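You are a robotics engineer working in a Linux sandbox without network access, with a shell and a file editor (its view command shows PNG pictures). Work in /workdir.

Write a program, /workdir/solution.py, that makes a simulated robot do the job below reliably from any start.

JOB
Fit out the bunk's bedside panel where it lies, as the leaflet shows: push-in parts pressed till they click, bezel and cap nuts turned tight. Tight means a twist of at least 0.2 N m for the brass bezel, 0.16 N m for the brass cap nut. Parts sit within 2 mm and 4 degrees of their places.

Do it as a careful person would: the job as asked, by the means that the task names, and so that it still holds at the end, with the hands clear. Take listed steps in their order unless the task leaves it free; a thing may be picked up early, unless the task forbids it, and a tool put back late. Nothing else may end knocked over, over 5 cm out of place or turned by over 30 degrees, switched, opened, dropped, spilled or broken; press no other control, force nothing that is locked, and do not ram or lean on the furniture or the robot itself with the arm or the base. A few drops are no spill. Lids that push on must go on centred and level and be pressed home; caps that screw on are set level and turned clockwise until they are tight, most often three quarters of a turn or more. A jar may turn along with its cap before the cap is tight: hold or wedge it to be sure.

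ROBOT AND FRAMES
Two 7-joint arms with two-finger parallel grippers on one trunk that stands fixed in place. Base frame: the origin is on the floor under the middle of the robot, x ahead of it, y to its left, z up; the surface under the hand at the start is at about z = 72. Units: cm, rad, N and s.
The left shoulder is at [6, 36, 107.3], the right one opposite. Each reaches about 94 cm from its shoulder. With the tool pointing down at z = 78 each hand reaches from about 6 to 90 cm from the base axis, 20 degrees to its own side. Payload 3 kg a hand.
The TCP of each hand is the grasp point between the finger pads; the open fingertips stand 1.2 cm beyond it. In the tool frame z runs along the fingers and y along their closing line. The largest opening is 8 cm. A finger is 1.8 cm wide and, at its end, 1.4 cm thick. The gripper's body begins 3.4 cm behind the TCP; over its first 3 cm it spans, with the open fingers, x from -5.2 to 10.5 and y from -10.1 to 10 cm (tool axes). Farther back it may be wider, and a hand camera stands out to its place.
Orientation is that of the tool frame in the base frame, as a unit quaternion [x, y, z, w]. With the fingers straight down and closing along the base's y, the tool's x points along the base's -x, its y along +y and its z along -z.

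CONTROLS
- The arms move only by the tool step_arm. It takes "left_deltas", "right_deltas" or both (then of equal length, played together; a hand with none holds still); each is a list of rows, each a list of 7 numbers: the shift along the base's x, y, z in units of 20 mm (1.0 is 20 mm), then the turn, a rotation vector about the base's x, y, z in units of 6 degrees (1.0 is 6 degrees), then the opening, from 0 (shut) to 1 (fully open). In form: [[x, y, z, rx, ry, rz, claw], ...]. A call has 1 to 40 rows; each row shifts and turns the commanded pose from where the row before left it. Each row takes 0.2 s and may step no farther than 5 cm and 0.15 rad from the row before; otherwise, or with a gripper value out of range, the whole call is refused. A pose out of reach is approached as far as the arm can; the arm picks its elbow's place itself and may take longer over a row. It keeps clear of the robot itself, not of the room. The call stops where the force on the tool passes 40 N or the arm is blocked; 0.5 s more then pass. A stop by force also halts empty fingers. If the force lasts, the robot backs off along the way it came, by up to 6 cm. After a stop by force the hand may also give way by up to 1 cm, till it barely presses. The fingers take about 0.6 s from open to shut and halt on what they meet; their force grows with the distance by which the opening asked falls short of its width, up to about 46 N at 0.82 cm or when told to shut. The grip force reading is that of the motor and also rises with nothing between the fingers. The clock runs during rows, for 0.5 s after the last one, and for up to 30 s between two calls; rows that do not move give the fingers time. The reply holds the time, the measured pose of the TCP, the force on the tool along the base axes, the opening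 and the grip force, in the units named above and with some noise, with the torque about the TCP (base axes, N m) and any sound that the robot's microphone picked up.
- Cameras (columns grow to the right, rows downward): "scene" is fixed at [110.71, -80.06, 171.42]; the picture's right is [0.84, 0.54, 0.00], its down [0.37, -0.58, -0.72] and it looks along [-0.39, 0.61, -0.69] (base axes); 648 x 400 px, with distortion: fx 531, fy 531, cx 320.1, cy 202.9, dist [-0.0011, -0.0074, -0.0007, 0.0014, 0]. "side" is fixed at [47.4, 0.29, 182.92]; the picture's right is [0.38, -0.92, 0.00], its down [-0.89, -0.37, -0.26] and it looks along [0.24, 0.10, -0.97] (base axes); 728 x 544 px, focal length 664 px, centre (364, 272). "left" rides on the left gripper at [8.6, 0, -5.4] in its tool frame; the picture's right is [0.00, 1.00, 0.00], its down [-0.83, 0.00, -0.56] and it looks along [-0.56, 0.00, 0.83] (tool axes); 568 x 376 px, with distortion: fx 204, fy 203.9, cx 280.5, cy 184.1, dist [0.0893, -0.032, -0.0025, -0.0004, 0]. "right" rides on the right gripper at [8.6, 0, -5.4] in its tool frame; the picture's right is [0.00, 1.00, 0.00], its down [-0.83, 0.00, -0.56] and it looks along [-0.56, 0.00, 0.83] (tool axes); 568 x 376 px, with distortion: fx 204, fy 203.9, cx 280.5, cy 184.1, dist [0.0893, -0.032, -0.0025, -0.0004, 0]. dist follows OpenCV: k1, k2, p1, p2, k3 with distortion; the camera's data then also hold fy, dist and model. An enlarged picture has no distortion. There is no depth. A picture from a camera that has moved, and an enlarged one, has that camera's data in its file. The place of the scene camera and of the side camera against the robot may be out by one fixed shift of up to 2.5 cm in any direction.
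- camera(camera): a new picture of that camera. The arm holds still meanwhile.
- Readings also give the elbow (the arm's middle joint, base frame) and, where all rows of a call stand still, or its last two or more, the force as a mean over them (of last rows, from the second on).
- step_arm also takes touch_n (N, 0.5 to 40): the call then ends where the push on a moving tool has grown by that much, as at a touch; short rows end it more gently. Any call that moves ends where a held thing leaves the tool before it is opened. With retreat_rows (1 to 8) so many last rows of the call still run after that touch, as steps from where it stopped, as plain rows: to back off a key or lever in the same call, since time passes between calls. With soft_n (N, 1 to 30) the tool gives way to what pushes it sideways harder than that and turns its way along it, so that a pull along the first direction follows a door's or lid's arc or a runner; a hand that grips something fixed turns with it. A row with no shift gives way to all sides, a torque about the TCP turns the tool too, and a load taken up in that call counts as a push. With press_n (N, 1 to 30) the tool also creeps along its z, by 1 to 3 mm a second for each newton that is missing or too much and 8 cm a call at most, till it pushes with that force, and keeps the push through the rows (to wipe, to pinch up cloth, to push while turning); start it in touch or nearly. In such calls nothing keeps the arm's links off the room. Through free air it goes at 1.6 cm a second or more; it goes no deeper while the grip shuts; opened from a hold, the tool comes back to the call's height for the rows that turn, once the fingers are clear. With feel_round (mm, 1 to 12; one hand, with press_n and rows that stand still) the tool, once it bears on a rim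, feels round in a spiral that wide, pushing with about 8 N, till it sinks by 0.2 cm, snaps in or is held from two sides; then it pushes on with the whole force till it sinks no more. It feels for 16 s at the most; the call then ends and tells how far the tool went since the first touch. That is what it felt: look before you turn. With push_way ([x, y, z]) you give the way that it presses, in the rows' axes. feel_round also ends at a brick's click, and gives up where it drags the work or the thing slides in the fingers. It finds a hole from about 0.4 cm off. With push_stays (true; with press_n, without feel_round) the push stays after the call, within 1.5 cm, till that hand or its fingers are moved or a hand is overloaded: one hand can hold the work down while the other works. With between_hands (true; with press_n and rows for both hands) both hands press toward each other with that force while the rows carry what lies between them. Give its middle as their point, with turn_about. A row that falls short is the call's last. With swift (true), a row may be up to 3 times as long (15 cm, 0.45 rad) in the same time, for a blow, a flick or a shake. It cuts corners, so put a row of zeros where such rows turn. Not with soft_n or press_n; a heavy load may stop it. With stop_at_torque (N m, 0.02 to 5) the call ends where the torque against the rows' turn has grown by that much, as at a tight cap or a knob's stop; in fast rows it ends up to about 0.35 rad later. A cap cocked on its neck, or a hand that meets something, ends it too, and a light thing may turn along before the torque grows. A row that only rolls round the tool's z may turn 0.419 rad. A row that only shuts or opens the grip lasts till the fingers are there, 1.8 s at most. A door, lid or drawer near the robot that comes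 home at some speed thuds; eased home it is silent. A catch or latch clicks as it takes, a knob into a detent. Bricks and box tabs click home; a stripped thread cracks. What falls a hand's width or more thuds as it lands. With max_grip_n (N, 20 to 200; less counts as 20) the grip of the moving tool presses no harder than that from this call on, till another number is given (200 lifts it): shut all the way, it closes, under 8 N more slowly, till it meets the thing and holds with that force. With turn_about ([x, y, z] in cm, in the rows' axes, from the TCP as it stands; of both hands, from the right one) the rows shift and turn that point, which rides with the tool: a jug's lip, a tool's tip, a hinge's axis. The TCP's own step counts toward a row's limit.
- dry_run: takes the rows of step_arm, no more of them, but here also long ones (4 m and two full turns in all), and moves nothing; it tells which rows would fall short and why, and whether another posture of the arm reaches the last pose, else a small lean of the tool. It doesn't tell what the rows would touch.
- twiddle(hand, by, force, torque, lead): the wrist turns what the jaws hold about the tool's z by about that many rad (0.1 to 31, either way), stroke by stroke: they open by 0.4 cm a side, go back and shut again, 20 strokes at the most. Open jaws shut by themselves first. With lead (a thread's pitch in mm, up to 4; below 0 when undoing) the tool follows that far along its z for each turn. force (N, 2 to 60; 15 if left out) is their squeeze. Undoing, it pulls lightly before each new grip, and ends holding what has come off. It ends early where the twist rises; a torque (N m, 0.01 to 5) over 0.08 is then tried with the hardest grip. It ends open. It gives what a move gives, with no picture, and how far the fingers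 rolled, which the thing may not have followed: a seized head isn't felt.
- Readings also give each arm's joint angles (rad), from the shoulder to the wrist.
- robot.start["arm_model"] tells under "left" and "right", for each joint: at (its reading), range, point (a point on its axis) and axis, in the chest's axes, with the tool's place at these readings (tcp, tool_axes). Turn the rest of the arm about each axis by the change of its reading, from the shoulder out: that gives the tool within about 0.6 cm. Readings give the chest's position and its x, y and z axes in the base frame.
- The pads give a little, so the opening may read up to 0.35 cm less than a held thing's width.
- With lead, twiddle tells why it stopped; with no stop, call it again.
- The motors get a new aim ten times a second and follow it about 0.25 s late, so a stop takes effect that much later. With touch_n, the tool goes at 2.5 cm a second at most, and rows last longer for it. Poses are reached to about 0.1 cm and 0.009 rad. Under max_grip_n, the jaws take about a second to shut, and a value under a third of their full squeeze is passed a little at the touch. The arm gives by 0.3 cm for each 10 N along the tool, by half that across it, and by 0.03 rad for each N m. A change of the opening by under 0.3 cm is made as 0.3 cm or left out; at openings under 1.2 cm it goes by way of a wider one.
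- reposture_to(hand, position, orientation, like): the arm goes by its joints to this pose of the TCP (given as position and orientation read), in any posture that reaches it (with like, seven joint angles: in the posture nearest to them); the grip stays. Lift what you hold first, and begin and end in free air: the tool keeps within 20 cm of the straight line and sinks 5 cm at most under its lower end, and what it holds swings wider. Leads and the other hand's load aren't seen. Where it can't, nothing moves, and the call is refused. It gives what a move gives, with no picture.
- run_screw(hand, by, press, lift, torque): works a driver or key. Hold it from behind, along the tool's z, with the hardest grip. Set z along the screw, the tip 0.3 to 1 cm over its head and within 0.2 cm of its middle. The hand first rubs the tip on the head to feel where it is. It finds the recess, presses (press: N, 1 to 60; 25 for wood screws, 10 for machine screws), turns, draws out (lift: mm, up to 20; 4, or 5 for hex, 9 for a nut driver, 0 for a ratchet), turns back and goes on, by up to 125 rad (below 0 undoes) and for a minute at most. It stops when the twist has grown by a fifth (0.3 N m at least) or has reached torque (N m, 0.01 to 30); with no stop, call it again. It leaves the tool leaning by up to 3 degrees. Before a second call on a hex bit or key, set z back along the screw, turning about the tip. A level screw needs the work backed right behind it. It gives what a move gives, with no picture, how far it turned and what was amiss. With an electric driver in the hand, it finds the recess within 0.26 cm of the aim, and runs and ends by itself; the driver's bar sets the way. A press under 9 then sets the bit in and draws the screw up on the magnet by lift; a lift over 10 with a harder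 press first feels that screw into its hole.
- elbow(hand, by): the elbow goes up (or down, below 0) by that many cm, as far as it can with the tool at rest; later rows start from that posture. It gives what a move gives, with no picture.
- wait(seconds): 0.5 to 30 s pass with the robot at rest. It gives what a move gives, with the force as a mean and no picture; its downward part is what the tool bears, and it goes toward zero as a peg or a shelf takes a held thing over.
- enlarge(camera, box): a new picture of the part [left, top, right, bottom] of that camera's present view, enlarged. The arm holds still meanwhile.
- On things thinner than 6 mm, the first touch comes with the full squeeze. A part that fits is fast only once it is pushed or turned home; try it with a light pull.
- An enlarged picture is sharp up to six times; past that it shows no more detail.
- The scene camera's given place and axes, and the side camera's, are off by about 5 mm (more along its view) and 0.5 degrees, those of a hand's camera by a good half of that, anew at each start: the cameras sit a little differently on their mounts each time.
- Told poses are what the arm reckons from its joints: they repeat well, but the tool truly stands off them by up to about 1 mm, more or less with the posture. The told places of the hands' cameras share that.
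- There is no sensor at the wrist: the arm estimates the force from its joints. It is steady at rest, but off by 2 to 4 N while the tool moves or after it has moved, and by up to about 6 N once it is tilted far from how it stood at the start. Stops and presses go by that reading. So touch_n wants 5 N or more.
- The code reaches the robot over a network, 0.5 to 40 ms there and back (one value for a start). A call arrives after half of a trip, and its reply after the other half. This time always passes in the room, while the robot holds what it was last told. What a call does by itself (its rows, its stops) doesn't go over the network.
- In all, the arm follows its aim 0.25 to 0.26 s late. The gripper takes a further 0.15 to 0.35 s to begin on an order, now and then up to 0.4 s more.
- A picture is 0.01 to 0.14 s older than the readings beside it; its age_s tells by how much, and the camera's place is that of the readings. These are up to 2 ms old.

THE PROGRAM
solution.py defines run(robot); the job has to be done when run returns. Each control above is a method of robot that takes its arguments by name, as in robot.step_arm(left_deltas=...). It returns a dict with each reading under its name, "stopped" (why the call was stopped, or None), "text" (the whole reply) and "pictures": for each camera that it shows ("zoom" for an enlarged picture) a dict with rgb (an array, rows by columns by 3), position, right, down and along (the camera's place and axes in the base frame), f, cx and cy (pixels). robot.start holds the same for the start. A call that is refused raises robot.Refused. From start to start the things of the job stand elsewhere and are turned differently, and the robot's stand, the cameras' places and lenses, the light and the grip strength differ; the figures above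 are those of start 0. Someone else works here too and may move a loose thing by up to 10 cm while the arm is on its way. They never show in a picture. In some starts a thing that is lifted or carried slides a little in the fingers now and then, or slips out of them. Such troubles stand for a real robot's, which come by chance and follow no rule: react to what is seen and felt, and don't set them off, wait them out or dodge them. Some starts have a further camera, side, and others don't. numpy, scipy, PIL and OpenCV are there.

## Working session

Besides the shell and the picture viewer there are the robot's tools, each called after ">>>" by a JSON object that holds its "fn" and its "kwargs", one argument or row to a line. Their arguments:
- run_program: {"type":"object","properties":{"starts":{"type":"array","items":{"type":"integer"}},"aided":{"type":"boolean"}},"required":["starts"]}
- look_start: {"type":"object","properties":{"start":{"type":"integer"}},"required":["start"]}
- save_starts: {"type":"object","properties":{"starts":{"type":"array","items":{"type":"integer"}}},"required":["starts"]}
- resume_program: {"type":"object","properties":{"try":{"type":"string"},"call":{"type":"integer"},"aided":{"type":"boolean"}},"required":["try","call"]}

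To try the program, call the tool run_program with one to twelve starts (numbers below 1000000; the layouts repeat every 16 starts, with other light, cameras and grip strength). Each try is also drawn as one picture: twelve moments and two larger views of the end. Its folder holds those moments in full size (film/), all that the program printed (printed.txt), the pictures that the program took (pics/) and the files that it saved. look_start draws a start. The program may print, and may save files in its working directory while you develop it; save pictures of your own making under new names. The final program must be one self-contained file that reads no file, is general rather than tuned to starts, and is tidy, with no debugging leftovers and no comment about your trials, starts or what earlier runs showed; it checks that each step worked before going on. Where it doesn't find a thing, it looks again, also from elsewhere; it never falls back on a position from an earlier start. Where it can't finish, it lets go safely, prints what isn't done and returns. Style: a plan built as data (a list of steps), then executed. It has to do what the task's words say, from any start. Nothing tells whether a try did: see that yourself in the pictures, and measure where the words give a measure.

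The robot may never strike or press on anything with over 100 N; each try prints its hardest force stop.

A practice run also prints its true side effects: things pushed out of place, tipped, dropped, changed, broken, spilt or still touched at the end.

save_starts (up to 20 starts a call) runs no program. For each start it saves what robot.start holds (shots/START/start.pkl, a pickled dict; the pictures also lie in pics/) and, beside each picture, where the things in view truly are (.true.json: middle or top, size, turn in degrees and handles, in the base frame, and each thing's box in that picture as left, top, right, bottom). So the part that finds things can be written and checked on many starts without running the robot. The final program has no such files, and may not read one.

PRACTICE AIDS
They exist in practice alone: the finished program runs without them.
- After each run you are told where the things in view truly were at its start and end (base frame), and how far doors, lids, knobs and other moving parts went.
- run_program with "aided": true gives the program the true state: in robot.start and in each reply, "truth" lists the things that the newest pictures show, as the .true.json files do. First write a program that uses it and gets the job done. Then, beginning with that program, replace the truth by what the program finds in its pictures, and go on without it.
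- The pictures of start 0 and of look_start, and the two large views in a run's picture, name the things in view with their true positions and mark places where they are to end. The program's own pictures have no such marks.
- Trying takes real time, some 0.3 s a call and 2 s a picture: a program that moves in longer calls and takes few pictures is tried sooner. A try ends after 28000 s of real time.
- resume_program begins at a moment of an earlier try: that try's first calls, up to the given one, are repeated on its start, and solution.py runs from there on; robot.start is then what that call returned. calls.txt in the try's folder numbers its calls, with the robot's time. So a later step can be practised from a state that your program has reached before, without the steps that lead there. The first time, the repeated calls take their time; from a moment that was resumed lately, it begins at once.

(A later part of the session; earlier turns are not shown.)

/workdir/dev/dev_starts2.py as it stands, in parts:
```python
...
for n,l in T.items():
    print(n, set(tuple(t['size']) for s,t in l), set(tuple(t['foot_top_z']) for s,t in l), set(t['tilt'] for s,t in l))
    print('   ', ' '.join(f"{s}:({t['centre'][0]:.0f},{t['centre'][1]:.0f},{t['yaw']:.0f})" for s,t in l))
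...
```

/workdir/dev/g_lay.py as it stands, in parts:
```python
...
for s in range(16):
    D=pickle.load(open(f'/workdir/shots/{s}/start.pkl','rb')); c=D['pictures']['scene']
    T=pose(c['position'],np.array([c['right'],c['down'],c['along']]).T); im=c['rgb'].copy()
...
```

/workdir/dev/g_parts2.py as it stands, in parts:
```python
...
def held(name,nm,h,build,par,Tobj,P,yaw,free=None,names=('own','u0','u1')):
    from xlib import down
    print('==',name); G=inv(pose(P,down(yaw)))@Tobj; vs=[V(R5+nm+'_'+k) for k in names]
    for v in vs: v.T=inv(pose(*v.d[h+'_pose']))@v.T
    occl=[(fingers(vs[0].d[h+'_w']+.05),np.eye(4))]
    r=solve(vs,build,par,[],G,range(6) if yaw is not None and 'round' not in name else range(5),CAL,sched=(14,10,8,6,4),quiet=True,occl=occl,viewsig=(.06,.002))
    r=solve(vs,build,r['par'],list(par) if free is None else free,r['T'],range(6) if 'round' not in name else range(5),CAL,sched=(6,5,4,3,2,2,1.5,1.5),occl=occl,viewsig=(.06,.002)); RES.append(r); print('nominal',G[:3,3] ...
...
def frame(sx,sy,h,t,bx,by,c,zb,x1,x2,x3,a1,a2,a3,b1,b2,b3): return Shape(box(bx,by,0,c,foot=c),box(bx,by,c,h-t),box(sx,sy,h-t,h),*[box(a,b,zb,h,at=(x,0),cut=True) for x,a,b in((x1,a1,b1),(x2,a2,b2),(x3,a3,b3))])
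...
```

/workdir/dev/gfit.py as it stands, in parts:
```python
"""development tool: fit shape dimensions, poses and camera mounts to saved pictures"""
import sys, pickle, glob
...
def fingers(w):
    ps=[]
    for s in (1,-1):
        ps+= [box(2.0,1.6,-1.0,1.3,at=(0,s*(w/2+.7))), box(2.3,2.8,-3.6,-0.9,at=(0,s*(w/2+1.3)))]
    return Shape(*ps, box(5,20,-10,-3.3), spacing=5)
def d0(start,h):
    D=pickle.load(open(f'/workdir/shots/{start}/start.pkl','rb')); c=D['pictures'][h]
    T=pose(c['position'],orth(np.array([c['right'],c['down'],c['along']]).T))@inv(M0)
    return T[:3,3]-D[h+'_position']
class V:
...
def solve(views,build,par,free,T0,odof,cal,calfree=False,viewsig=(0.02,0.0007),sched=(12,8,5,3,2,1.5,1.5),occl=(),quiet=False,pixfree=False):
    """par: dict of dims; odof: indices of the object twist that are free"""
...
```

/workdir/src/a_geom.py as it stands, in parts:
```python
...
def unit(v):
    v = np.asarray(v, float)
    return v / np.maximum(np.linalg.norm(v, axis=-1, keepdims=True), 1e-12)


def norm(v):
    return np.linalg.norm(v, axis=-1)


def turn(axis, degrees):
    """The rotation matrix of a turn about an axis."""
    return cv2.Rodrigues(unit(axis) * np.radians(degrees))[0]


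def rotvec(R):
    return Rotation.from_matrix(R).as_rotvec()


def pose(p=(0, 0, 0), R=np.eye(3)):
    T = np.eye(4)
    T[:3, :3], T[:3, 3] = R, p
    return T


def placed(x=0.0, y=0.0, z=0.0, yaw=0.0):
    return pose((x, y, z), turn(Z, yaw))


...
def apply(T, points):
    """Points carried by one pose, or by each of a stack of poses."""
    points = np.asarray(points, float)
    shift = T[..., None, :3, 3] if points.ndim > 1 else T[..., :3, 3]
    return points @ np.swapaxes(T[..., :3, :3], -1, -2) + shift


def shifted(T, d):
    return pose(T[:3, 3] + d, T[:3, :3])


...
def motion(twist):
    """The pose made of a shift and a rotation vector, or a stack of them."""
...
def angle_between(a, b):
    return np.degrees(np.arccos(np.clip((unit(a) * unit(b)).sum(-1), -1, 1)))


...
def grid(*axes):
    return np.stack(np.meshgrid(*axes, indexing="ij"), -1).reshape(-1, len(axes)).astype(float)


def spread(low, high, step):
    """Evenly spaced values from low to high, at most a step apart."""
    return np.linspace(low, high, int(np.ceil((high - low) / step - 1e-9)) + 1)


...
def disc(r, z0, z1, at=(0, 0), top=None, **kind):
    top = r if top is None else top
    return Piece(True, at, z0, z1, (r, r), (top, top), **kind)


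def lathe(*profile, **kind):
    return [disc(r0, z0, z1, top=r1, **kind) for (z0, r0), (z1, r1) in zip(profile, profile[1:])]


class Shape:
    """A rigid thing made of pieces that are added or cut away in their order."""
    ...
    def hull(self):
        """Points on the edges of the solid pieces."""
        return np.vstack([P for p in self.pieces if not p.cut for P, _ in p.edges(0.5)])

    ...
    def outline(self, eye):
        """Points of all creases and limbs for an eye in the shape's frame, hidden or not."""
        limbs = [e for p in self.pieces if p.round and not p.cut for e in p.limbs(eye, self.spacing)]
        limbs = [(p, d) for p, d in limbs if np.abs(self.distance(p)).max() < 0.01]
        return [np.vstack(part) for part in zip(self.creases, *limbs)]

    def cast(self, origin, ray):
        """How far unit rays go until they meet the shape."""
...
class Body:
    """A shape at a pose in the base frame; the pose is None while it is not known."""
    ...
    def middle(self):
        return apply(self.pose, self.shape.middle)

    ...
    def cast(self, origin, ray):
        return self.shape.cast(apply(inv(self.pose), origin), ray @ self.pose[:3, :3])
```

View /tmp/a.png

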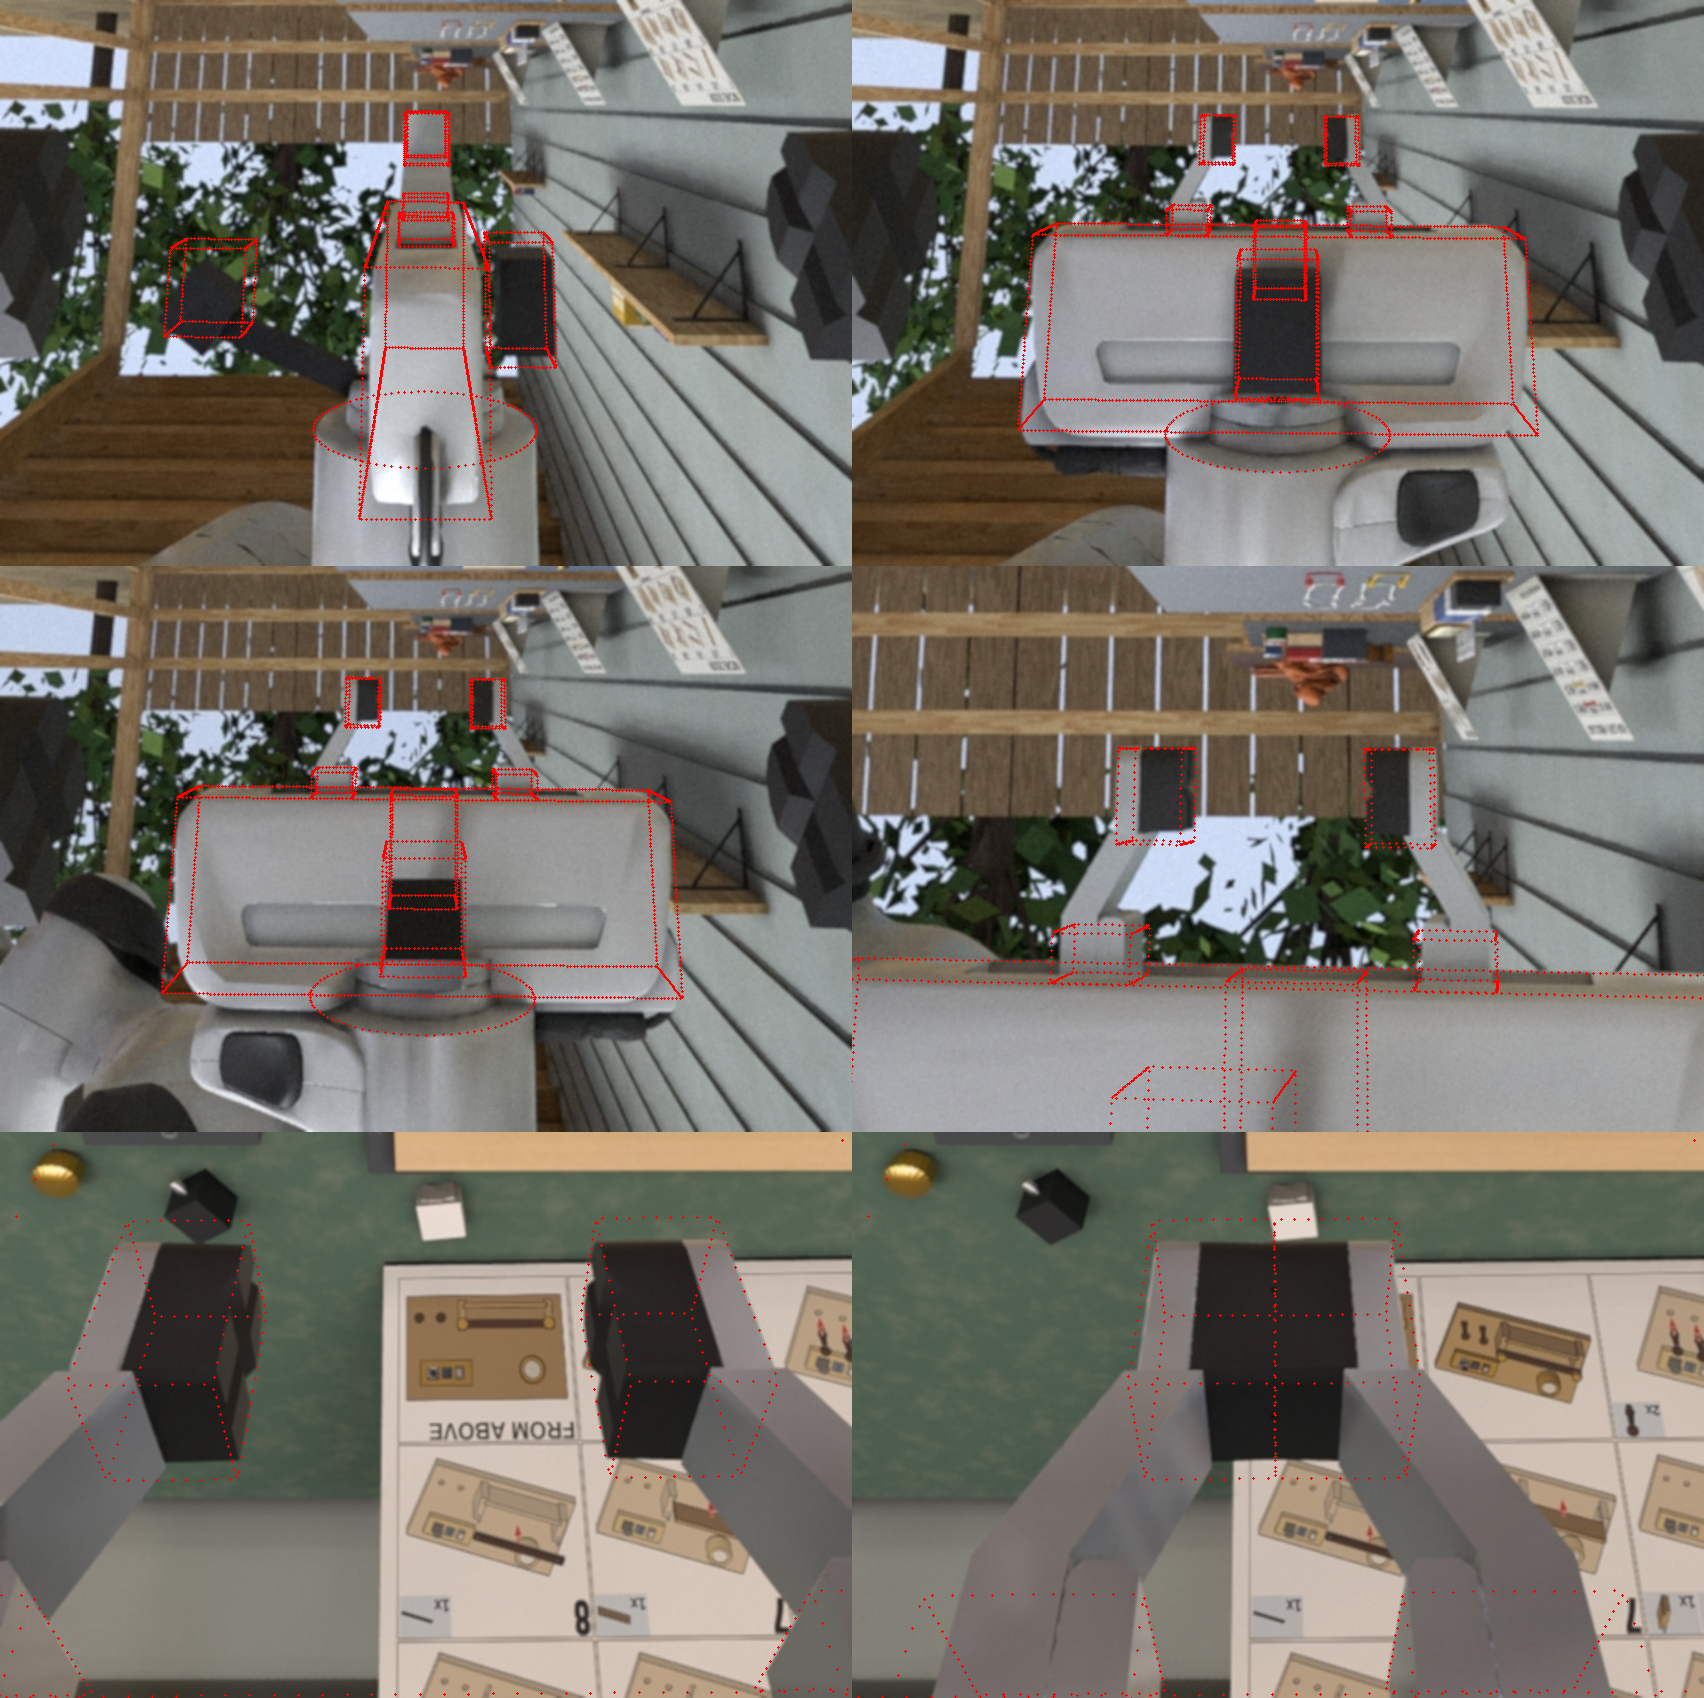

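```bash
cd /workdir; cat > src/b_parts.py <<'EOF'


# ---------------------------------------------- the things of the job, in cm

LAMP_AT, SWITCH_AT = (5.0, 10.5), (5.5, -9.0)
MORTISES_AT = (-6.75, 15.0), (-6.75, -5.0)
PEG_HOLES_AT = (-6.2, -10.0), (-6.2, -15.0)
POCKETS = (-3.0, 1.6, 2.4), (-0.2, 2.0, 2.0), (2.9, 2.4, 2.4)
PANEL_HEIGHT = 3.2


def bore(r, z0, z1, at=(0, 0), lead=0.1):
    """A round hole with a lead-in at its top."""
    return [disc(r, z0, z1 - lead, at, cut=True), disc(r, z1 - lead, z1, at, r + lead, cut=True, creases=False)]


def insert(sx, sy, top, *more):
    return Shape(box(sx, sy, 0, 0.12, foot=0.12), box(sx, sy, 0.12, top), *more, spacing=0.1)


def bracket(side):
    return Shape(box(1.0, 3.6, -1.4, -1.25, foot=0.12), box(1.0, 3.6, -1.25, 0), box(1.8, 6.5, 0, 5),
                 box(0.7, 1.09, 0, 5, (0.55 * side, -2), cut=True), disc(0.3, 5, 7, (0, 2)))


PANEL = Shape(box(22, 36, -1.9, 0), *bore(2.33, -1.9, 0, LAMP_AT), box(3.54, 9.34, -1.9, 0, SWITCH_AT, cut=True),
              *[box(3.65, 1.045, -1.4, 0, at, cut=True) for at in MORTISES_AT],
              *[piece for at in PEG_HOLES_AT for piece in bore(0.61, -1.4, 0, at)], spacing=0.25)
JIG = Shape(box(25, 4.4, 0, 2.2, (0, 17.4)), box(25, 4.4, 0, 2.2, (0, -17.4)), spacing=1)
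RACK = Shape(box(13.5, 21, 0, 1.9), spacing=0.5)
BLOCK = Shape(box(5, 9, 0, 1.8), *bore(0.64, 0.4, 1.8, (0, 2.4)), *bore(0.64, 0.4, 1.8, (0, -2.4)))
LEAFLET = Shape(box(0.1, 42.5, 0, 30), spacing=1)
LEAFLET_LEAN = 28.0


@dataclass(eq=False)
class Kind:
    """What a part looks like, how it can lie and how it can be held."""
    shape: Shape
    colour: str
    ups: list           # the directions of its own that can point up when it lies; the usual one first
    pinches: list       # (closing line, points for the TCP), with the widest opening where that is limited
    round: bool = False
    alike: list = field(default_factory=list)  # turns after which it fits just as well

    @cached_property
    def rests(self):
        """Its poses on a surface at height 0, with its middle over the origin."""
        rests = []
        for up in unit(self.ups):
            R = turn(np.cross(up, Z) if abs(up[2]) < 1 else X, angle_between(up, Z))
            x, y, _ = R @ self.shape.middle
            rests.append(pose((-x, -y, -(self.shape.hull @ up).min()), R))
        return rests


def turned(shape, colour, heights, ups, offsets=(0,)):
    pinches = [(Y, grid(offsets, [0], heights)), (Z, grid([0, 0.4, 0.8], [0], [shape.middle[2]]))]
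    return Kind(shape, colour, ups, pinches, round=True)


def boxy(shape, colour, ups, alike):
    (x, y, z), offsets = shape.high, np.array([-0.9, -0.45, 0, 0.45, 0.9])
    heights = [1.45, 1.8, 2.3, 2.8, 3.3]
    pinches = [(Y, grid(offsets, [0], heights)), (X, grid([0], offsets, heights)),
               (Z, grid(offsets, offsets, [z / 2]))]
    return Kind(shape, colour, ups, pinches, alike=alike)


def holed(sx, sy, top, *pieces, depth, room):
    holes = [box(a + room, b + room, top - depth, top, (x, 0), cut=True) for x, a, b in POCKETS]
    return Shape(*pieces, *holes)


HALF_TURN = [turn(Z, 180)]
KINDS = {
    "light can": turned(
        Shape(disc(2.18, 0, 0.12, top=2.3), disc(2.3, 0.12, 2.4), disc(2.85, 2.4, 2.7), disc(2.35, 2.7, 3.8),
              disc(2.05, 1.5, 3.8, cut=True)),
        "black", [1.4, 1.9, 2.5, 3.0, 3.5, 3.8, 4.1], [Z, -Z, (1, 0, 0.24)], (0, 0.6)),
    "lamp module": turned(
        Shape(disc(2.0, 0, 2.6), disc(2.0, 2.6, 2.75, top=1.88), disc(1.61, 2.72, 2.75, cut=True),
              disc(0.69, 2.69, 2.72, cut=True)),
        "white", [-0.2, 0.6, 1.4, 2.0, 2.6, 3.1], [Z, -Z, X], (0, 0.6)),
    "opal lens": turned(
        Shape(disc(2.29, 0, 1.11), disc(2.12, 0, 0.83, cut=True)),
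        "white", [-0.6, -0.3, 1.4, 1.55, 1.7], [Z, -Z], (0, 0.6)),
    "brass bezel": turned(
        Shape(disc(2.9, 0, 2.65), disc(2.9, 2.65, 2.95, top=2.71), disc(2.45, 0, 2.67, cut=True),
              disc(1.9, 2.67, 2.95, cut=True)),
        "brass", [0.4, 1.2, 1.8, 2.3], [Z, -Z, X], (0, 0.6)),
    "dimmer knob": turned(
        Shape(disc(1.1, 0, 1.42), disc(1.1, 1.42, 1.55, top=0.99), disc(0.3, 0, 1.0, cut=True), spacing=0.1),
        "black", [-0.2, 0.15, 0.8, 1.4, 1.7], [Z, -Z, X], (0, 0.6)),
    "brass cap nut": turned(
        Shape(disc(0.8, 0, 0.39), disc(1.25, 0.39, 1.39),
              *lathe((1.39, 1.25), (1.62, 0.95), (1.76, 0.55), (1.8, 0.15), creases=False),
              disc(0.31, 0, 1.2, cut=True), spacing=0.1),
        "brass", [0.0, 0.35, 0.9, 1.4, 1.7], [Z, -Z, X], (0, 0.6)),
    "peg": turned(
        Shape(disc(0.48, 0, 0.12, top=0.6, creases=False), disc(0.6, 0.12, 1.4), disc(0.9, 1.4, 1.8, top=0.88),
              *lathe((1.8, 0.88), (2.4, 0.68), (3.2, 0.6), (4.2, 0.53), (5.4, 0.53), creases=False),
              *lathe((5.4, 0.53), (5.7, 1.1), (6.2, 1.1), (6.6, 0.68)), spacing=0.12),
        "brown", [4.0, 5.9, 6.3], [(1, 0, 0.05), Z, -Z], (0, 0.45, 0.7)),
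    "rocker insert": boxy(
        insert(1.6, 2.4, 2.7, box(1.2, 1.83, 2.7, 2.9)), "white", [X, Z, -Z, Y], HALF_TURN),
    "charging insert": boxy(
        insert(2.0, 2.0, 2.9, *[box(1.2, 0.45, 2.87, 2.9, (0, y), cut=True) for y in (-0.42, 0.42)]),
        "blue", [X, Z, -Z, Y], HALF_TURN),
    "dimmer insert": boxy(
        insert(2.4, 2.4, 2.85, disc(0.3, 2.85, 3.9)), "black", [X, Z], [turn(Z, a) for a in (90, 180, 270)]),
    "mounting frame": Kind(
        holed(10.6, 4.4, 3.4, box(9.3, 3.5, 0, 0.18, foot=0.18), box(9.3, 3.5, 0.18, 2.65),
              box(10.6, 4.4, 2.65, 3.4), depth=2.0, room=0.05),
        "orange", [Z, -Z, (0, 1, 0.17), (0, -1, 0.17)],
        [(Y, grid([-1.5, 0, 1.5], [0], [0.4, 1.5, 2.4, 3.2, 4.05, 4.3])),
         (Z, grid([-1.6, 1.3], [-1.5, 0, 1.5], [1.7])), (X, grid([4.7], [0], [3.6, 4.0]), 0.7)]),
    "switch cover": Kind(
        holed(11.6, 5.2, 1.11, box(11.6, 5.2, 0, 1.11), box(10.75, 4.55, 0, 0.75, cut=True), depth=0.36, room=0.2),
        "brass", [Z, -Z],
        [(Y, grid([-1.5, 0, 1.5], [0], [-0.6, -0.3, 1.4, 1.55, 1.7])),
         (X, grid([5.0], [0], [1.4, 1.6]), 0.7)]),
    "left ledge bracket": Kind(
        bracket(1), "wood", [X, -X, Y, -Y],
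        [(X, grid([0], [-0.4, 0.4], [2.5, 3.8, 4.5])), (Y, grid([-0.6, 0, 0.6], [0], [2.5, 3.8, 4.5]))]),
    "right ledge bracket": Kind(
        bracket(-1), "wood", [X, -X, Y, -Y],
        [(X, grid([0], [-0.4, 0.4], [2.5, 3.8, 4.5])), (Y, grid([-0.6, 0, 0.6], [0], [2.5, 3.8, 4.5]))]),
    "ledge board": Kind(
        Shape(box(19.3, 1.0, 0, 5.0), spacing=0.25), "wood", [Z, Y, -Y],
        [(Y, grid([-2.5, 0, 2.5], [0], [2.5, 3.5, 4.3])), (Z, grid([-2.5, 0, 2.5], [-0.9, 0, 0.9], [2.5]))],
        alike=HALF_TURN),
    "book bar": Kind(
        Shape(box(22.4, 1.8, 0, 1.0), *bore(0.34, 0, 1, (10, 0)), *bore(0.34, 0, 1, (-10, 0))),
        "brown", [Z, Y],
        [(Y, grid([-5, -3, 0, 3, 5], [0], [-0.4, 0.5, 1.4, 1.6])), (Z, grid([-3, 0, 3], [-0.7, 0, 0.7], [0.5]))],
        alike=HALF_TURN),
}
EOF
cat > src/c_vision.py <<'EOF'


# ------------------------------------------------------------------ seeing

MOUNT = pose((8.6, 0, -5.4), np.array([Y, unit([-0.8276, 0, -0.5614]), unit([-0.5614, 0, 0.8276])]).T)
FINGER = [(Shape(box(1.9, 1.55, -0.7, 1.25)), pose((0, 0.72, 0))),
          (Shape(box(2.2, 1.15, -1.4, 1.2)), pose((0, 1.65, -1.55), turn(X, 29))),
          (Shape(box(2.4, 2.0, -3.6, -2.2)), pose((0, 1.95, 0)))]
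PALM = Shape(box(4.6, 20.4, -10.5, -3.3))


def camera_pose(picture):
    axes = np.array([picture["right"], picture["down"], picture["along"]]).T
    return pose(picture["position"], Rotation.from_matrix(axes).as_matrix())


def sample(image, uv):
    uv = uv.astype(np.float32)
    return cv2.remap(image, uv[..., 0], uv[..., 1], cv2.INTER_LINEAR, borderMode=cv2.BORDER_REPLICATE)


class View:
    """A picture of a hand's camera, with the place of the hand and of its fingers."""

    def __init__(self, picture, arm):
        self.arm, self.rgb, self.focal = arm, picture["rgb"], picture["f"]
        self.centre = np.array([picture["cx"] - 0.5, picture["cy"]])
        self.size = np.array(self.rgb.shape[1::-1])
        self.tool = shifted(camera_pose(picture) @ inv(MOUNT), arm.told_offset)
        sides = [self.tool @ pose(R=turn(Z, a)) @ pose(arm.opening / 2 * Y) for a in (0, 180)]
        self.hand = [Body("hand", shape, "hand", side @ T) for side in sides for shape, T in FINGER]
        self.hand.append(Body("hand", PALM, "hand", self.tool))

    @property
    def camera(self):
        return self.tool @ self.arm.mount

    @property
    def eye(self):
        return self.camera[:3, 3]

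    def pixel(self, P):
        """The pixels of points given in the camera's frame."""
        return P[..., :2] / np.maximum(P[..., 2:], 0.1) * self.focal + self.centre

    def project(self, P):
        return self.pixel(apply(inv(self.camera), P))

    def within(self, uv, margin=4):
        return ((uv > margin) & (uv < self.size - 1 - margin)).all(-1)

    def rays(self, uv):
        return unit(np.c_[(uv - self.centre) / self.focal, np.ones(len(uv))]) @ self.camera[:3, :3].T

    def on_level(self, uv, z):
        """Where the rays of pixels meet a height."""
        rays = self.rays(np.atleast_2d(uv))
        return self.eye + rays * (z - self.eye[2]) / np.minimum(rays[:, 2:], -1e-3)

    def scale(self, P):
        """Pixels to the centimetre at a point."""
        return self.focal / max(apply(inv(self.camera), P)[2], 3.0)

    def sees(self, P, bodies):
        """Which points lie in the picture with nothing before them."""
        seen = self.within(self.project(P))
        rays, reach = unit(P - self.eye), norm(P - self.eye)
        for body in [*bodies, *self.hand]:
            if seen.any():
                seen[seen] = body.cast(self.eye, rays[seen]) > reach[seen] - 0.05
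        return seen

    @cached_property
    def levels(self):
        """The picture at full, half, quarter and eighth size."""
        images = [self.rgb.astype(np.float32)]
        for _ in range(3):
            images.append(cv2.pyrDown(images[-1]))
        return [cv2.GaussianBlur(images[0], (0, 0), 1.0), *images[1:]]

    @cached_property
    def grain(self):
        """The steps in colour that noise and texture alone make, at each level."""
        return [0.5 + np.median(norm(image[1:] - image[:-1])) for image in self.levels]

    @cached_property
    def flows(self):
        """How clearly an edge runs at each pixel, as a vector of twice the angle of its normal."""
        flows = []
        for image, grain in zip(self.levels, self.grain):
            gy, gx = np.gradient(image, axis=(0, 1))
            flow = np.dstack([(gx * gx - gy * gy).sum(2), (2 * gx * gy).sum(2)])
            flow /= (gx * gx + gy * gy).sum(2, keepdims=True) + (4 * grain) ** 2
            flows.append(cv2.GaussianBlur(flow, (0, 0), 0.7))
        return flows

    def seek(self, uv, normal, blur):
        """For points on edges: how far along its normal each finds an edge, and how clear that is."""
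        level = int(np.clip(np.log2(blur / 2.5), 0, 3))
        size, steps = 2 ** level, np.arange(-2.5 * blur / 2 ** level - 1.5, 2.5 * blur / 2 ** level + 1.6, 0.5)
        line = uv[:, None] / size + steps[:, None] * normal[:, None]
        tangent = normal[:, None, ::-1] * [1, -1]
        profile = sum(sample(self.levels[level], line + k * tangent) for k in (-2, -1, 0, 1, 2)) / 5
        slope = norm(profile[:, 2:] - profile[:, :-2])
        before, here, after, steps = slope[:, :-2], slope[:, 1:-1], slope[:, 2:], steps[2:-2]
        peaks = here * (here >= before) * (here > after)
        best = np.arange(len(uv)), np.argmax(np.sqrt(peaks) * np.exp(-0.5 * (steps * size / blur) ** 2), 1)
        bend = np.minimum(before[best] - 2 * here[best] + after[best], -1e-6)
        offset = size * (steps[best[1]] + np.clip(0.25 * (before[best] - after[best]) / bend, -0.5, 0.5))
        return offset, np.clip((peaks[best] / self.grain[level] - 1.0) / 2.5, 0, 1)


class Edges:
    """The edges of some bodies that a view should show, in the camera's frame."""

    def __init__(self, view, bodies, others):
        points, tangents = [], []
        for body in bodies:
            P, D = body.shape.outline(apply(inv(body.pose), view.eye))
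            points.append(apply(body.pose, P))
            tangents.append(D @ body.pose[:3, :3].T * body.shape.spacing)
        P, D = np.vstack(points), np.vstack(tangents)
        seen = view.sees(P, [*bodies, *others])
        self.view, self.points, self.ends = view, P[seen], P[seen] + 0.01 * D[seen]

    def project(self, to_camera):
        """Pixels, normals and lengths in the picture."""
        uv = self.view.pixel(apply(to_camera, self.points))
        step = self.view.pixel(apply(to_camera, self.ends)) - uv
        return uv, unit(step[..., ::-1] * [-1, 1]), 100 * norm(step)


@dataclass
class Fit:
    """How bodies have to move to lie on the edges in some pictures, and how well they then do."""
    move: np.ndarray
    twist: np.ndarray
    length: float       # pixels of edge that should show
    found: float        # pixels of edge that do
    doubt: np.ndarray   # what is left of the spread of the twist

    @property
    def quality(self):
        return self.found / (self.length + 20)

    @property
    def evidence(self):
        return self.found - 0.35 * self.length


def twist_spread(shift, degrees):
    return np.r_[np.broadcast_to(shift, 3), np.radians(np.broadcast_to(degrees, 3))] + 1e-6


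class Fitter:
    """Moves bodies together, by a twist in a given frame, until their edges lie on those of the pictures.

    With twelve spreads instead of six, the camera's mount is fitted as well.
    """

    def __init__(self, views, bodies, others, frame, sigma):
        self.views, self.bodies, self.others, self.frame, self.sigma = views, bodies, others, frame, sigma
        self.scale = max(view.scale(frame[:3, 3]) for view in views)
        self.lever = min(max(body.shape.radius for body in bodies), 12.0)

    def move(self, twist):
        return self.frame @ motion(twist[..., :6]) @ inv(self.frame)

    def to_camera(self, view, twist, since):
        camera = view.camera @ motion(twist[6:]) if len(self.sigma) > 6 else view.camera
        return inv(camera) @ self.move(twist) @ inv(self.move(since))

    def edges(self, twist):
        bodies = [body.at(self.move(twist) @ body.pose) for body in self.bodies]
        return [e for e in (Edges(view, bodies, self.others) for view in self.views) if len(e.points)]

    def unsure(self, sigma):
        """How many pixels edges may be off at such a spread."""
        return self.scale * np.hypot(sigma[:3].max(), 0.7 * self.lever * sigma[3:6].max())

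    def settle(self, twist, blur):
        """Least squares on the nearest edges, looked for ever more narrowly."""
        blurs = np.r_[np.geomspace(np.clip(blur, 2, 30), 1.5, 7), 1.5, 1.5]
        steps = 1e-4 * np.eye(len(twist))
        for i, blur in enumerate(blurs):
            if i % 3 == 0:
                since, edges = twist, self.edges(twist)
            normal, side, length, found = np.diag(self.sigma ** -2), -twist / self.sigma ** 2, 0, 0
            for edge in edges:
                uv, n, pixels = edge.project(self.to_camera(edge.view, twist, since))
                offset, clear = edge.view.seek(uv, n, blur)
                moved = np.array([self.to_camera(edge.view, twist + step, since) for step in steps])
                J = ((edge.view.pixel(apply(moved, edge.points)) - uv) * n).sum(2) / 1e-4
                weight = clear * np.minimum(pixels / (3 * blur), 1) / (1 + (offset / (0.7 * blur)) ** 2) ** 2
                normal = normal + J * weight @ J.T / blur ** 2
                side = side + J @ (weight * offset) / blur ** 2
                length += pixels.sum()
                found += (pixels * clear * np.exp(-0.5 * (offset / 1.3) ** 2)).sum()
            twist = twist + np.linalg.solve(normal, side)
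        return Fit(self.move(twist), twist, length, found, np.sqrt(np.diag(np.linalg.inv(normal))))

    def flow(self, edges, twists, blur):
        """How well the edges run along those of the pictures for each of many twists."""
        level, total = int(np.clip(np.log2(blur / 1.5), 0, 3)), 0
        for edge in edges:
            to_camera = inv(edge.view.camera)
            _, n, pixels = edge.project(to_camera)
            some = slice(None, None, len(n) // 200 + 1)
            uv = edge.view.pixel(apply(to_camera @ self.move(twists), edge.points[some]))
            wanted = np.c_[n[:, 0] ** 2 - n[:, 1] ** 2, 2 * n[:, 0] * n[:, 1]] * pixels[:, None]
            total = total + (sample(edge.view.flows[level], uv / 2 ** level) * wanted[some]).sum((1, 2))
        return total + np.zeros(len(twists))

    def guesses(self, count=3):
        """The most promising of many twists drawn from the spread."""
        random, edges = np.random.default_rng(0), self.edges(np.zeros(6))
        blur, sigma = self.unsure(self.sigma) / 3, self.sigma * 1.3
        twists = random.normal(size=(1500, 6)) * sigma
        scores, best = self.flow(edges, twists, blur), []
        for _ in range(count):
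            twist = twists[np.argmax(scores)]
            scores[norm((twists - twist)[:, :3] / sigma[:3]) < 0.7] = -np.inf
            for shrink in (3, 6):
                near = twist + random.normal(size=(250, 6)) * sigma / shrink
                twist = near[np.argmax(self.flow(edges, near, blur * 2 / shrink))]
            best.append(twist)
        return best

    def best(self):
        blur = self.unsure(self.sigma)
        fits = [self.settle(np.zeros(len(self.sigma)), blur)]
        if len(self.sigma) == 6 and blur > 3:
            fits += [self.settle(twist, blur / 4) for twist in self.guesses()]
        return max(fits, key=lambda fit: fit.evidence - 0.01 * fit.length * ((fit.twist / self.sigma) ** 2).sum() / 2)
EOF
cat > dev/lib.py <<'EOF'
"""development helpers: load the modules into one namespace, load saved pictures"""
import glob, pickle, json, sys, time
from types import SimpleNamespace
from PIL import Image
for _f in sorted(glob.glob('/workdir/src/*.py')):
    exec(compile(open(_f).read(), _f, 'exec'), globals())
np.set_printoptions(precision=3, suppress=True, linewidth=170)
YC=[6.5,16.5,6.5,-8.5,6.5,-8.5,-13.5,6.5,1.5,-8.5,-3.5,-3.5,-3.5,-3.5,-3.5,1.5]
def start_of(s): return pickle.load(open(f'/workdir/shots/{s}/start.pkl','rb'))
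def fake_arms(s):
    D=start_of(s); out={}
    for h in ('left','right'):
        out[h]=SimpleNamespace(name=h,mount=MOUNT.copy(),opening=8,told_offset=D[h+'_position']-(camera_pose(D['pictures'][h])@inv(MOUNT))[:3,3],white=np.ones(3))
    return out
def old_view(f,arms):
    d=pickle.load(open(f+'.pkl','rb')); d['rgb']=np.array(Image.open(f+'.png').convert('RGB')); a=arms[d['cam']]; a.opening=d[d['cam']+'_w']
    v=View(d,a); v.name=f.split('/')[-1]; return v
def truth_of(s):
    out=[]
    for c in ('scene','side','left','right'):
        try: T=json.load(open(f'/workdir/shots/{s}/pics/000_{c}.true.json'))['things']
        except FileNotFoundError: continue
        for t in T:
            if not any(u['name']==t['name'] and u['centre']==t['centre'] for u in out): out.append(t)
    return out
def true_pose(t):
    k=KINDS[t['name']]; R=turn(Z,t['yaw'])@(turn(Y,-90) if t['tilt']>45 else np.eye(3))
    z=t['foot_top_z'][0]-(k.shape.hull@R.T)[:,2].min()
    return pose([*(np.array(t['centre'])-R@k.shape.middle)[:2],z],R)
def overlay(view,bodies,others=(),scale=1,text=''):
    im=cv2.resize((255*(view.rgb/255.)**0.75).astype(np.uint8),None,fx=scale,fy=scale)
    for b in bodies:
        e=Edges(view,[b],[o for o in [*others,*bodies] if o is not b])
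        if not len(e.points): continue
        uv,n,_=e.project(inv(view.camera)); off,cl=view.seek(uv,n,1.5)
        for u,o,c in zip(uv,off,cl): cv2.circle(im,tuple(np.round((u+.5)*scale-.5).astype(int)),1 if view.scale(b.middle)*scale>20 else 0,(0,255,0) if c>.3 and abs(o)<1.3 else (255,0,0),-1)
    cv2.putText(im,text or getattr(view,'name',''),(3,12),0,0.42,(255,255,0)); return im
def sheet(ims,out,cols=3):
    h,w=ims[0].shape[:2]; ims=[cv2.resize(i,(w,h)) for i in ims]; cols=min(cols,len(ims))
    while len(ims)%cols: ims.append(ims[0]*0)
    Image.fromarray(np.vstack([np.hstack(ims[i:i+cols]) for i in range(0,len(ims),cols)])).save(out)
EOF
cat > dev/t_cal.py <<'EOF'
from lib import *
def cal(s,quiet=False,R=None):
    arms=fake_arms(s); R=R or f'/workdir/runs/006_start{s}/'; out=[]
    for h in ('right','left'):
        vs=[old_view(f[:-4],arms) for f in sorted(glob.glob(R+f'*_{h}_?.pkl'))]
        b=Body('panel',PANEL,'wood',placed(72.3,YC[s]+.3,75,0.5)); t=time.time()
        for _ in range(2):
            f=Fitter(vs,[b],[],b.pose,np.r_[twist_spread(.5,(.05,.05,1)),twist_spread(.25,.3)]).best()
            b.pose=f.move@b.pose; arms[h].mount=arms[h].mount@motion(f.twist[6:])
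        d=inv(MOUNT)@arms[h].mount
        if not quiet: print(s,h,b.pose[:3,3]-[72,YC[s],75.2],np.degrees(rotvec(b.pose[:3,:3])),'mount',arms[h].mount[:3,3]-MOUNT[:3,3],np.degrees(rotvec(d[:3,:3])),round(f.quality,2),f.doubt[:3],round(time.time()-t,1))
        out+=[(v,b) for v in vs]
    return arms,out
if __name__=='__main__':
    for s in (1,3,6,11): a,o=cal(s)
    cal(0,R='/workdir/runs/004_start0/')
    sheet([overlay(v,[b]) for v,b in o[:6]],'/tmp/a.png')
EOF
cd dev; python t_cal.py
```

```text
1 right [ 0.019 -0.006 -0.065] [-0.006 -0.02  -0.01 ] mount [-0.152  0.015 -0.242] [0.083 0.023 0.024] 0.92 [0.013 0.014 0.045] 0.8
1 left [ 0.012  0.096 -0.027] [ 0.002 -0.052  0.042] mount [-0.333 -0.157 -0.021] [ 0.079  0.013 -0.06 ] 0.91 [0.008 0.01  0.038] 0.8
3 right [-0.074 -0.02  -0.117] [-0.038  0.038 -0.025] mount [-0.152  0.053  0.055] [ 0.011 -0.036  0.21 ] 0.95 [0.008 0.009 0.035] 0.8
3 left [ 0.012  0.024 -0.168] [-0.036 -0.023 -0.023] mount [ 0.139  0.155 -0.141] [-0.163 -0.052 -0.093] 0.92 [0.01  0.012 0.043] 0.7
6 right [-0.042  0.03  -0.087] [0.032 0.001 0.045] mount [ 0.226 -0.026 -0.209] [ 0.179 -0.37  -0.043] 0.95 [0.008 0.009 0.036] 1.2
6 left [ 0.003  0.051 -0.16 ] [ 0.041 -0.001  0.083] mount [ 0.144  0.38  -0.241] [-0.187  0.065 -0.392] 0.93 [0.012 0.013 0.043] 0.8
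11 right [ 0.053  0.027 -0.019] [ 0.049 -0.025  0.035] mount [-0.071 -0.151 -0.319] [ 0.22  -0.059  0.189] 0.93 [0.008 0.01  0.037] 0.8
11 left [ 0.028 -0.006 -0.132] [-0.01  -0.056 -0.065] mount [-0.398 -0.035  0.24 ] [-0.049 -0.077 -0.123] 0.94 [0.009 0.011 0.039] 0.8
0 right [-0.033  0.057 -0.035] [0.054 0.017 0.173] mount [-0.115  0.08   0.043] [0.177 0.071 0.161] 0.94 [0.014 0.011 0.223] 0.4
0 left [-0.04   0.01  -0.146] [0.056 0.028 0.172] mount [ 0.295  0.004 -0.008] [ 0.042 -0.014 -0.203] 0.92 [0.014 0.012 0.223] 0.4
```

```bash
cd /workdir/dev; cat > t_col.py <<'EOF'
from t_cal import *
def fixtures(yc): return [Body('panel',PANEL,'wood',placed(72,yc,75.15)),Body('jig',JIG,'grey',placed(72,yc,72)),Body('rack',RACK,'grey',placed(78.25,yc+32,72)),Body('block',BLOCK,'grey',placed(80,yc-29.5,72))]
S={}
for s in (0,1,3,6,11):
    arms,o=cal(s,True,'/workdir/runs/004_start0/' if s==0 else None); vs=[v for v,b in o]
    if s==0: vs+=[old_view(f[:-4],arms) for f in glob.glob('/workdir/runs/003_start0/*_[ts]*e.pkl')+glob.glob('/workdir/runs/003_start0/*_top.pkl') if 'frame' not in f]
    B=fixtures(YC[s])+[Body(t['name'],KINDS[t['name']].shape,'',true_pose(t)) for t in truth_of(s) if not (s==0 and 'frame' in t['name'])]
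    for v in vs:
        W,H=v.size; uv=grid(range(H),range(W))[:,::-1]; r=v.rays(uv)
        dt=(72-v.eye[2])/np.minimum(r[:,2],-1e-3); P=v.eye+r*dt[:,None]
        D=np.array([dt]+[b.cast(v.eye,r) for b in B+v.hand]); L=D.argmin(0); L[(L==0)&~((P[:,0]>53)&(P[:,0]<88)&(abs(P[:,1]-YC[s])<55))]=-1; L=L.reshape(H,W)
        img=v.levels[0]
        if (L==0).sum()<2000: continue
        tab=np.median(img[L==0],0)
        S.setdefault('~table abs',[]).append((s,v.arm.name,tab[None]))
        for i,n in enumerate(['table']+[b.name for b in B]):
            m=cv2.erode((L==i).astype(np.uint8),np.ones((5,5)))>0
            if m.sum()>10: px=img[m]/tab; S.setdefault(n,[]).append((s,v.arm.name,px[::len(px)//300+1]))
pickle.dump(S,open('/tmp/col.pkl','wb'))
for s in (0,1,3,6,11):
    for h in('left','right'): a=np.vstack([p for t,g,p in S['~table abs'] if t==s and g==h]); print(s,h,np.median(a,0),a.std(0))
import matplotlib; 
EOF
python t_col.py 2>&1 | tail -14; cat > t_col2.py <<'EOF'
from lib import *
S=pickle.load(open('/tmp/col.pkl','rb')); ims=[]
for n,l in S.items():
    if n[0]=='~': continue
    px=np.vstack([p for _,_,p in l]); lg=np.log((px*[75,105,85]+6)/[81,111,91]); a,b,c=lg[:,0]-lg[:,1],lg[:,2]-lg[:,1],lg[:,1]
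    print(f'{n:20s}',len(px),'r/g',np.percentile(a,[3,25,50,75,97]).round(2),'b/g',np.percentile(b,[3,25,50,75,97]).round(2),'g',np.percentile(c,[3,25,50,75,97]).round(2))
EOF
python t_col2.py
```

```text
0 right [74.86  85.583 72.714] [11.77  13.365 12.146]
1 left [ 88.676 102.015  85.962] [4.789 5.435 4.831]
1 right [ 92.338 109.312  91.934] [6.161 7.261 6.263]
3 left [105.235 120.226 101.139] [4.017 4.533 4.371]
3 right [ 98.419 112.617  92.84 ] [3.313 2.993 2.839]
6 left [ 91.271 109.113  93.806] [7.101 8.399 7.364]
6 right [83.582 98.244 83.01 ] [3.664 3.889 3.502]
11 left [118.304 138.144 121.683] [4.088 5.377 4.961]
11 right [ 95.223 114.545 102.23 ] [8.275 9.062 9.209]
Traceback (most recent call last):
  File "/workdir/dev/t_col.py", line 22, in <module>
    import matplotlib;
    ^^^^^^^^^^^^^^^^^
ModuleNotFoundError: No module named 'matplotlib'
table                26242 r/g [-0.04 -0.02 -0.    0.02  0.06] b/g [-0.04 -0.01  0.    0.01  0.03] g [-0.44 -0.06  0.01  0.05  0.18]
panel                20000 r/g [0.22 0.27 0.29 0.3  0.33] b/g [-0.18 -0.14 -0.12 -0.11 -0.08] g [0.03 0.43 0.47 0.51 0.61]
jig                  16110 r/g [0.03 0.12 0.14 0.15 0.2 ] b/g [0.01 0.12 0.14 0.16 0.17] g [-0.98 -0.44 -0.29 -0.19  0.02]
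rack                 16226 r/g [-0.02  0.12  0.15  0.16  0.19] b/g [-0.01  0.09  0.14  0.16  0.17] g [-1.06 -0.54 -0.4  -0.27 -0.03]
block                11533 r/g [0.1  0.12 0.13 0.14 0.16] b/g [0.12 0.15 0.16 0.17 0.19] g [-1.07 -0.54 -0.33 -0.24 -0.12]
ledge board          11307 r/g [0.27 0.31 0.32 0.33 0.35] b/g [-0.19 -0.15 -0.14 -0.12 -0.1 ] g [-0.32 -0.13 -0.01  0.24  0.58]
lamp module          8319 r/g [-0.02  0.05  0.15  0.18  0.28] b/g [-0.46  0.    0.05  0.1   0.13] g [-0.51 -0.29  0.23  0.6   0.77]
rocker insert        4043 r/g [0.13 0.14 0.16 0.18 0.21] b/g [0.04 0.08 0.09 0.11 0.14] g [-0.22  0.17  0.57  0.72  0.91]
dimmer insert        7529 r/g [0.05 0.11 0.15 0.18 0.26] b/g [-0.07  0.06  0.1   0.13  0.15] g [-1.57 -1.31 -0.88 -0.56 -0.07]
left ledge bracket   8959 r/g [0.25 0.31 0.33 0.35 0.37] b/g [-0.22 -0.19 -0.17 -0.14 -0.09] g [-0.7  -0.29 -0.13  0.17  0.5 ]
brass cap nut        8122 r/g [0.17 0.23 0.29 0.36 0.42] b/g [-0.93 -0.67 -0.49 -0.28 -0.07] g [-0.58 -0.06  0.26  0.51  0.76]
right ledge bracket  11780 r/g [0.26 0.32 0.34 0.35 0.37] b/g [-0.24 -0.21 -0.2  -0.17 -0.1 ] g [-0.44 -0.23 -0.11  0.21  0.5 ]
book bar             15899 r/g [0.32 0.34 0.36 0.37 0.4 ] b/g [-0.1  -0.04 -0.03 -0.02 -0.01] g [-0.86 -0.04  0.01  0.04  0.08]
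light can            11183 r/g [0.1  0.16 0.17 0.19 0.26] b/g [0.02 0.11 0.13 0.15 0.19] g [-2.02 -1.44 -1.04 -0.71 -0.33]
brass bezel          8072 r/g [0.17 0.3  0.36 0.41 0.55] b/g [-1.18 -0.89 -0.78 -0.62 -0.22] g [-0.94 -0.59 -0.41 -0.03  0.7 ]
opal lens            8595 r/g [0.13 0.15 0.16 0.17 0.2 ] b/g [0.03 0.07 0.09 0.1  0.12] g [-0.2   0.56  0.68  0.73  0.8 ]
charging insert      5346 r/g [-0.29 -0.21 -0.15 -0.03  0.02] b/g [0.36 0.43 0.51 0.57 0.65] g [-1.25 -0.89 -0.18  0.04  0.14]
switch cover         9676 r/g [0.15 0.24 0.34 0.38 0.41] b/g [-0.89 -0.67 -0.6  -0.44 -0.06] g [-0.6  -0.03  0.2   0.49  0.83]
dimmer knob          3009 r/g [0.12 0.15 0.16 0.18 0.22] b/g [0.04 0.12 0.13 0.14 0.17] g [-1.49 -1.11 -0.67 -0.38 -0.14]
mounting frame       8709 r/g [0.5  0.65 0.73 0.84 1.17] b/g [-0.88 -0.58 -0.34 -0.26 -0.15] g [-1.39 -0.78 -0.11  0.15  0.24]
```

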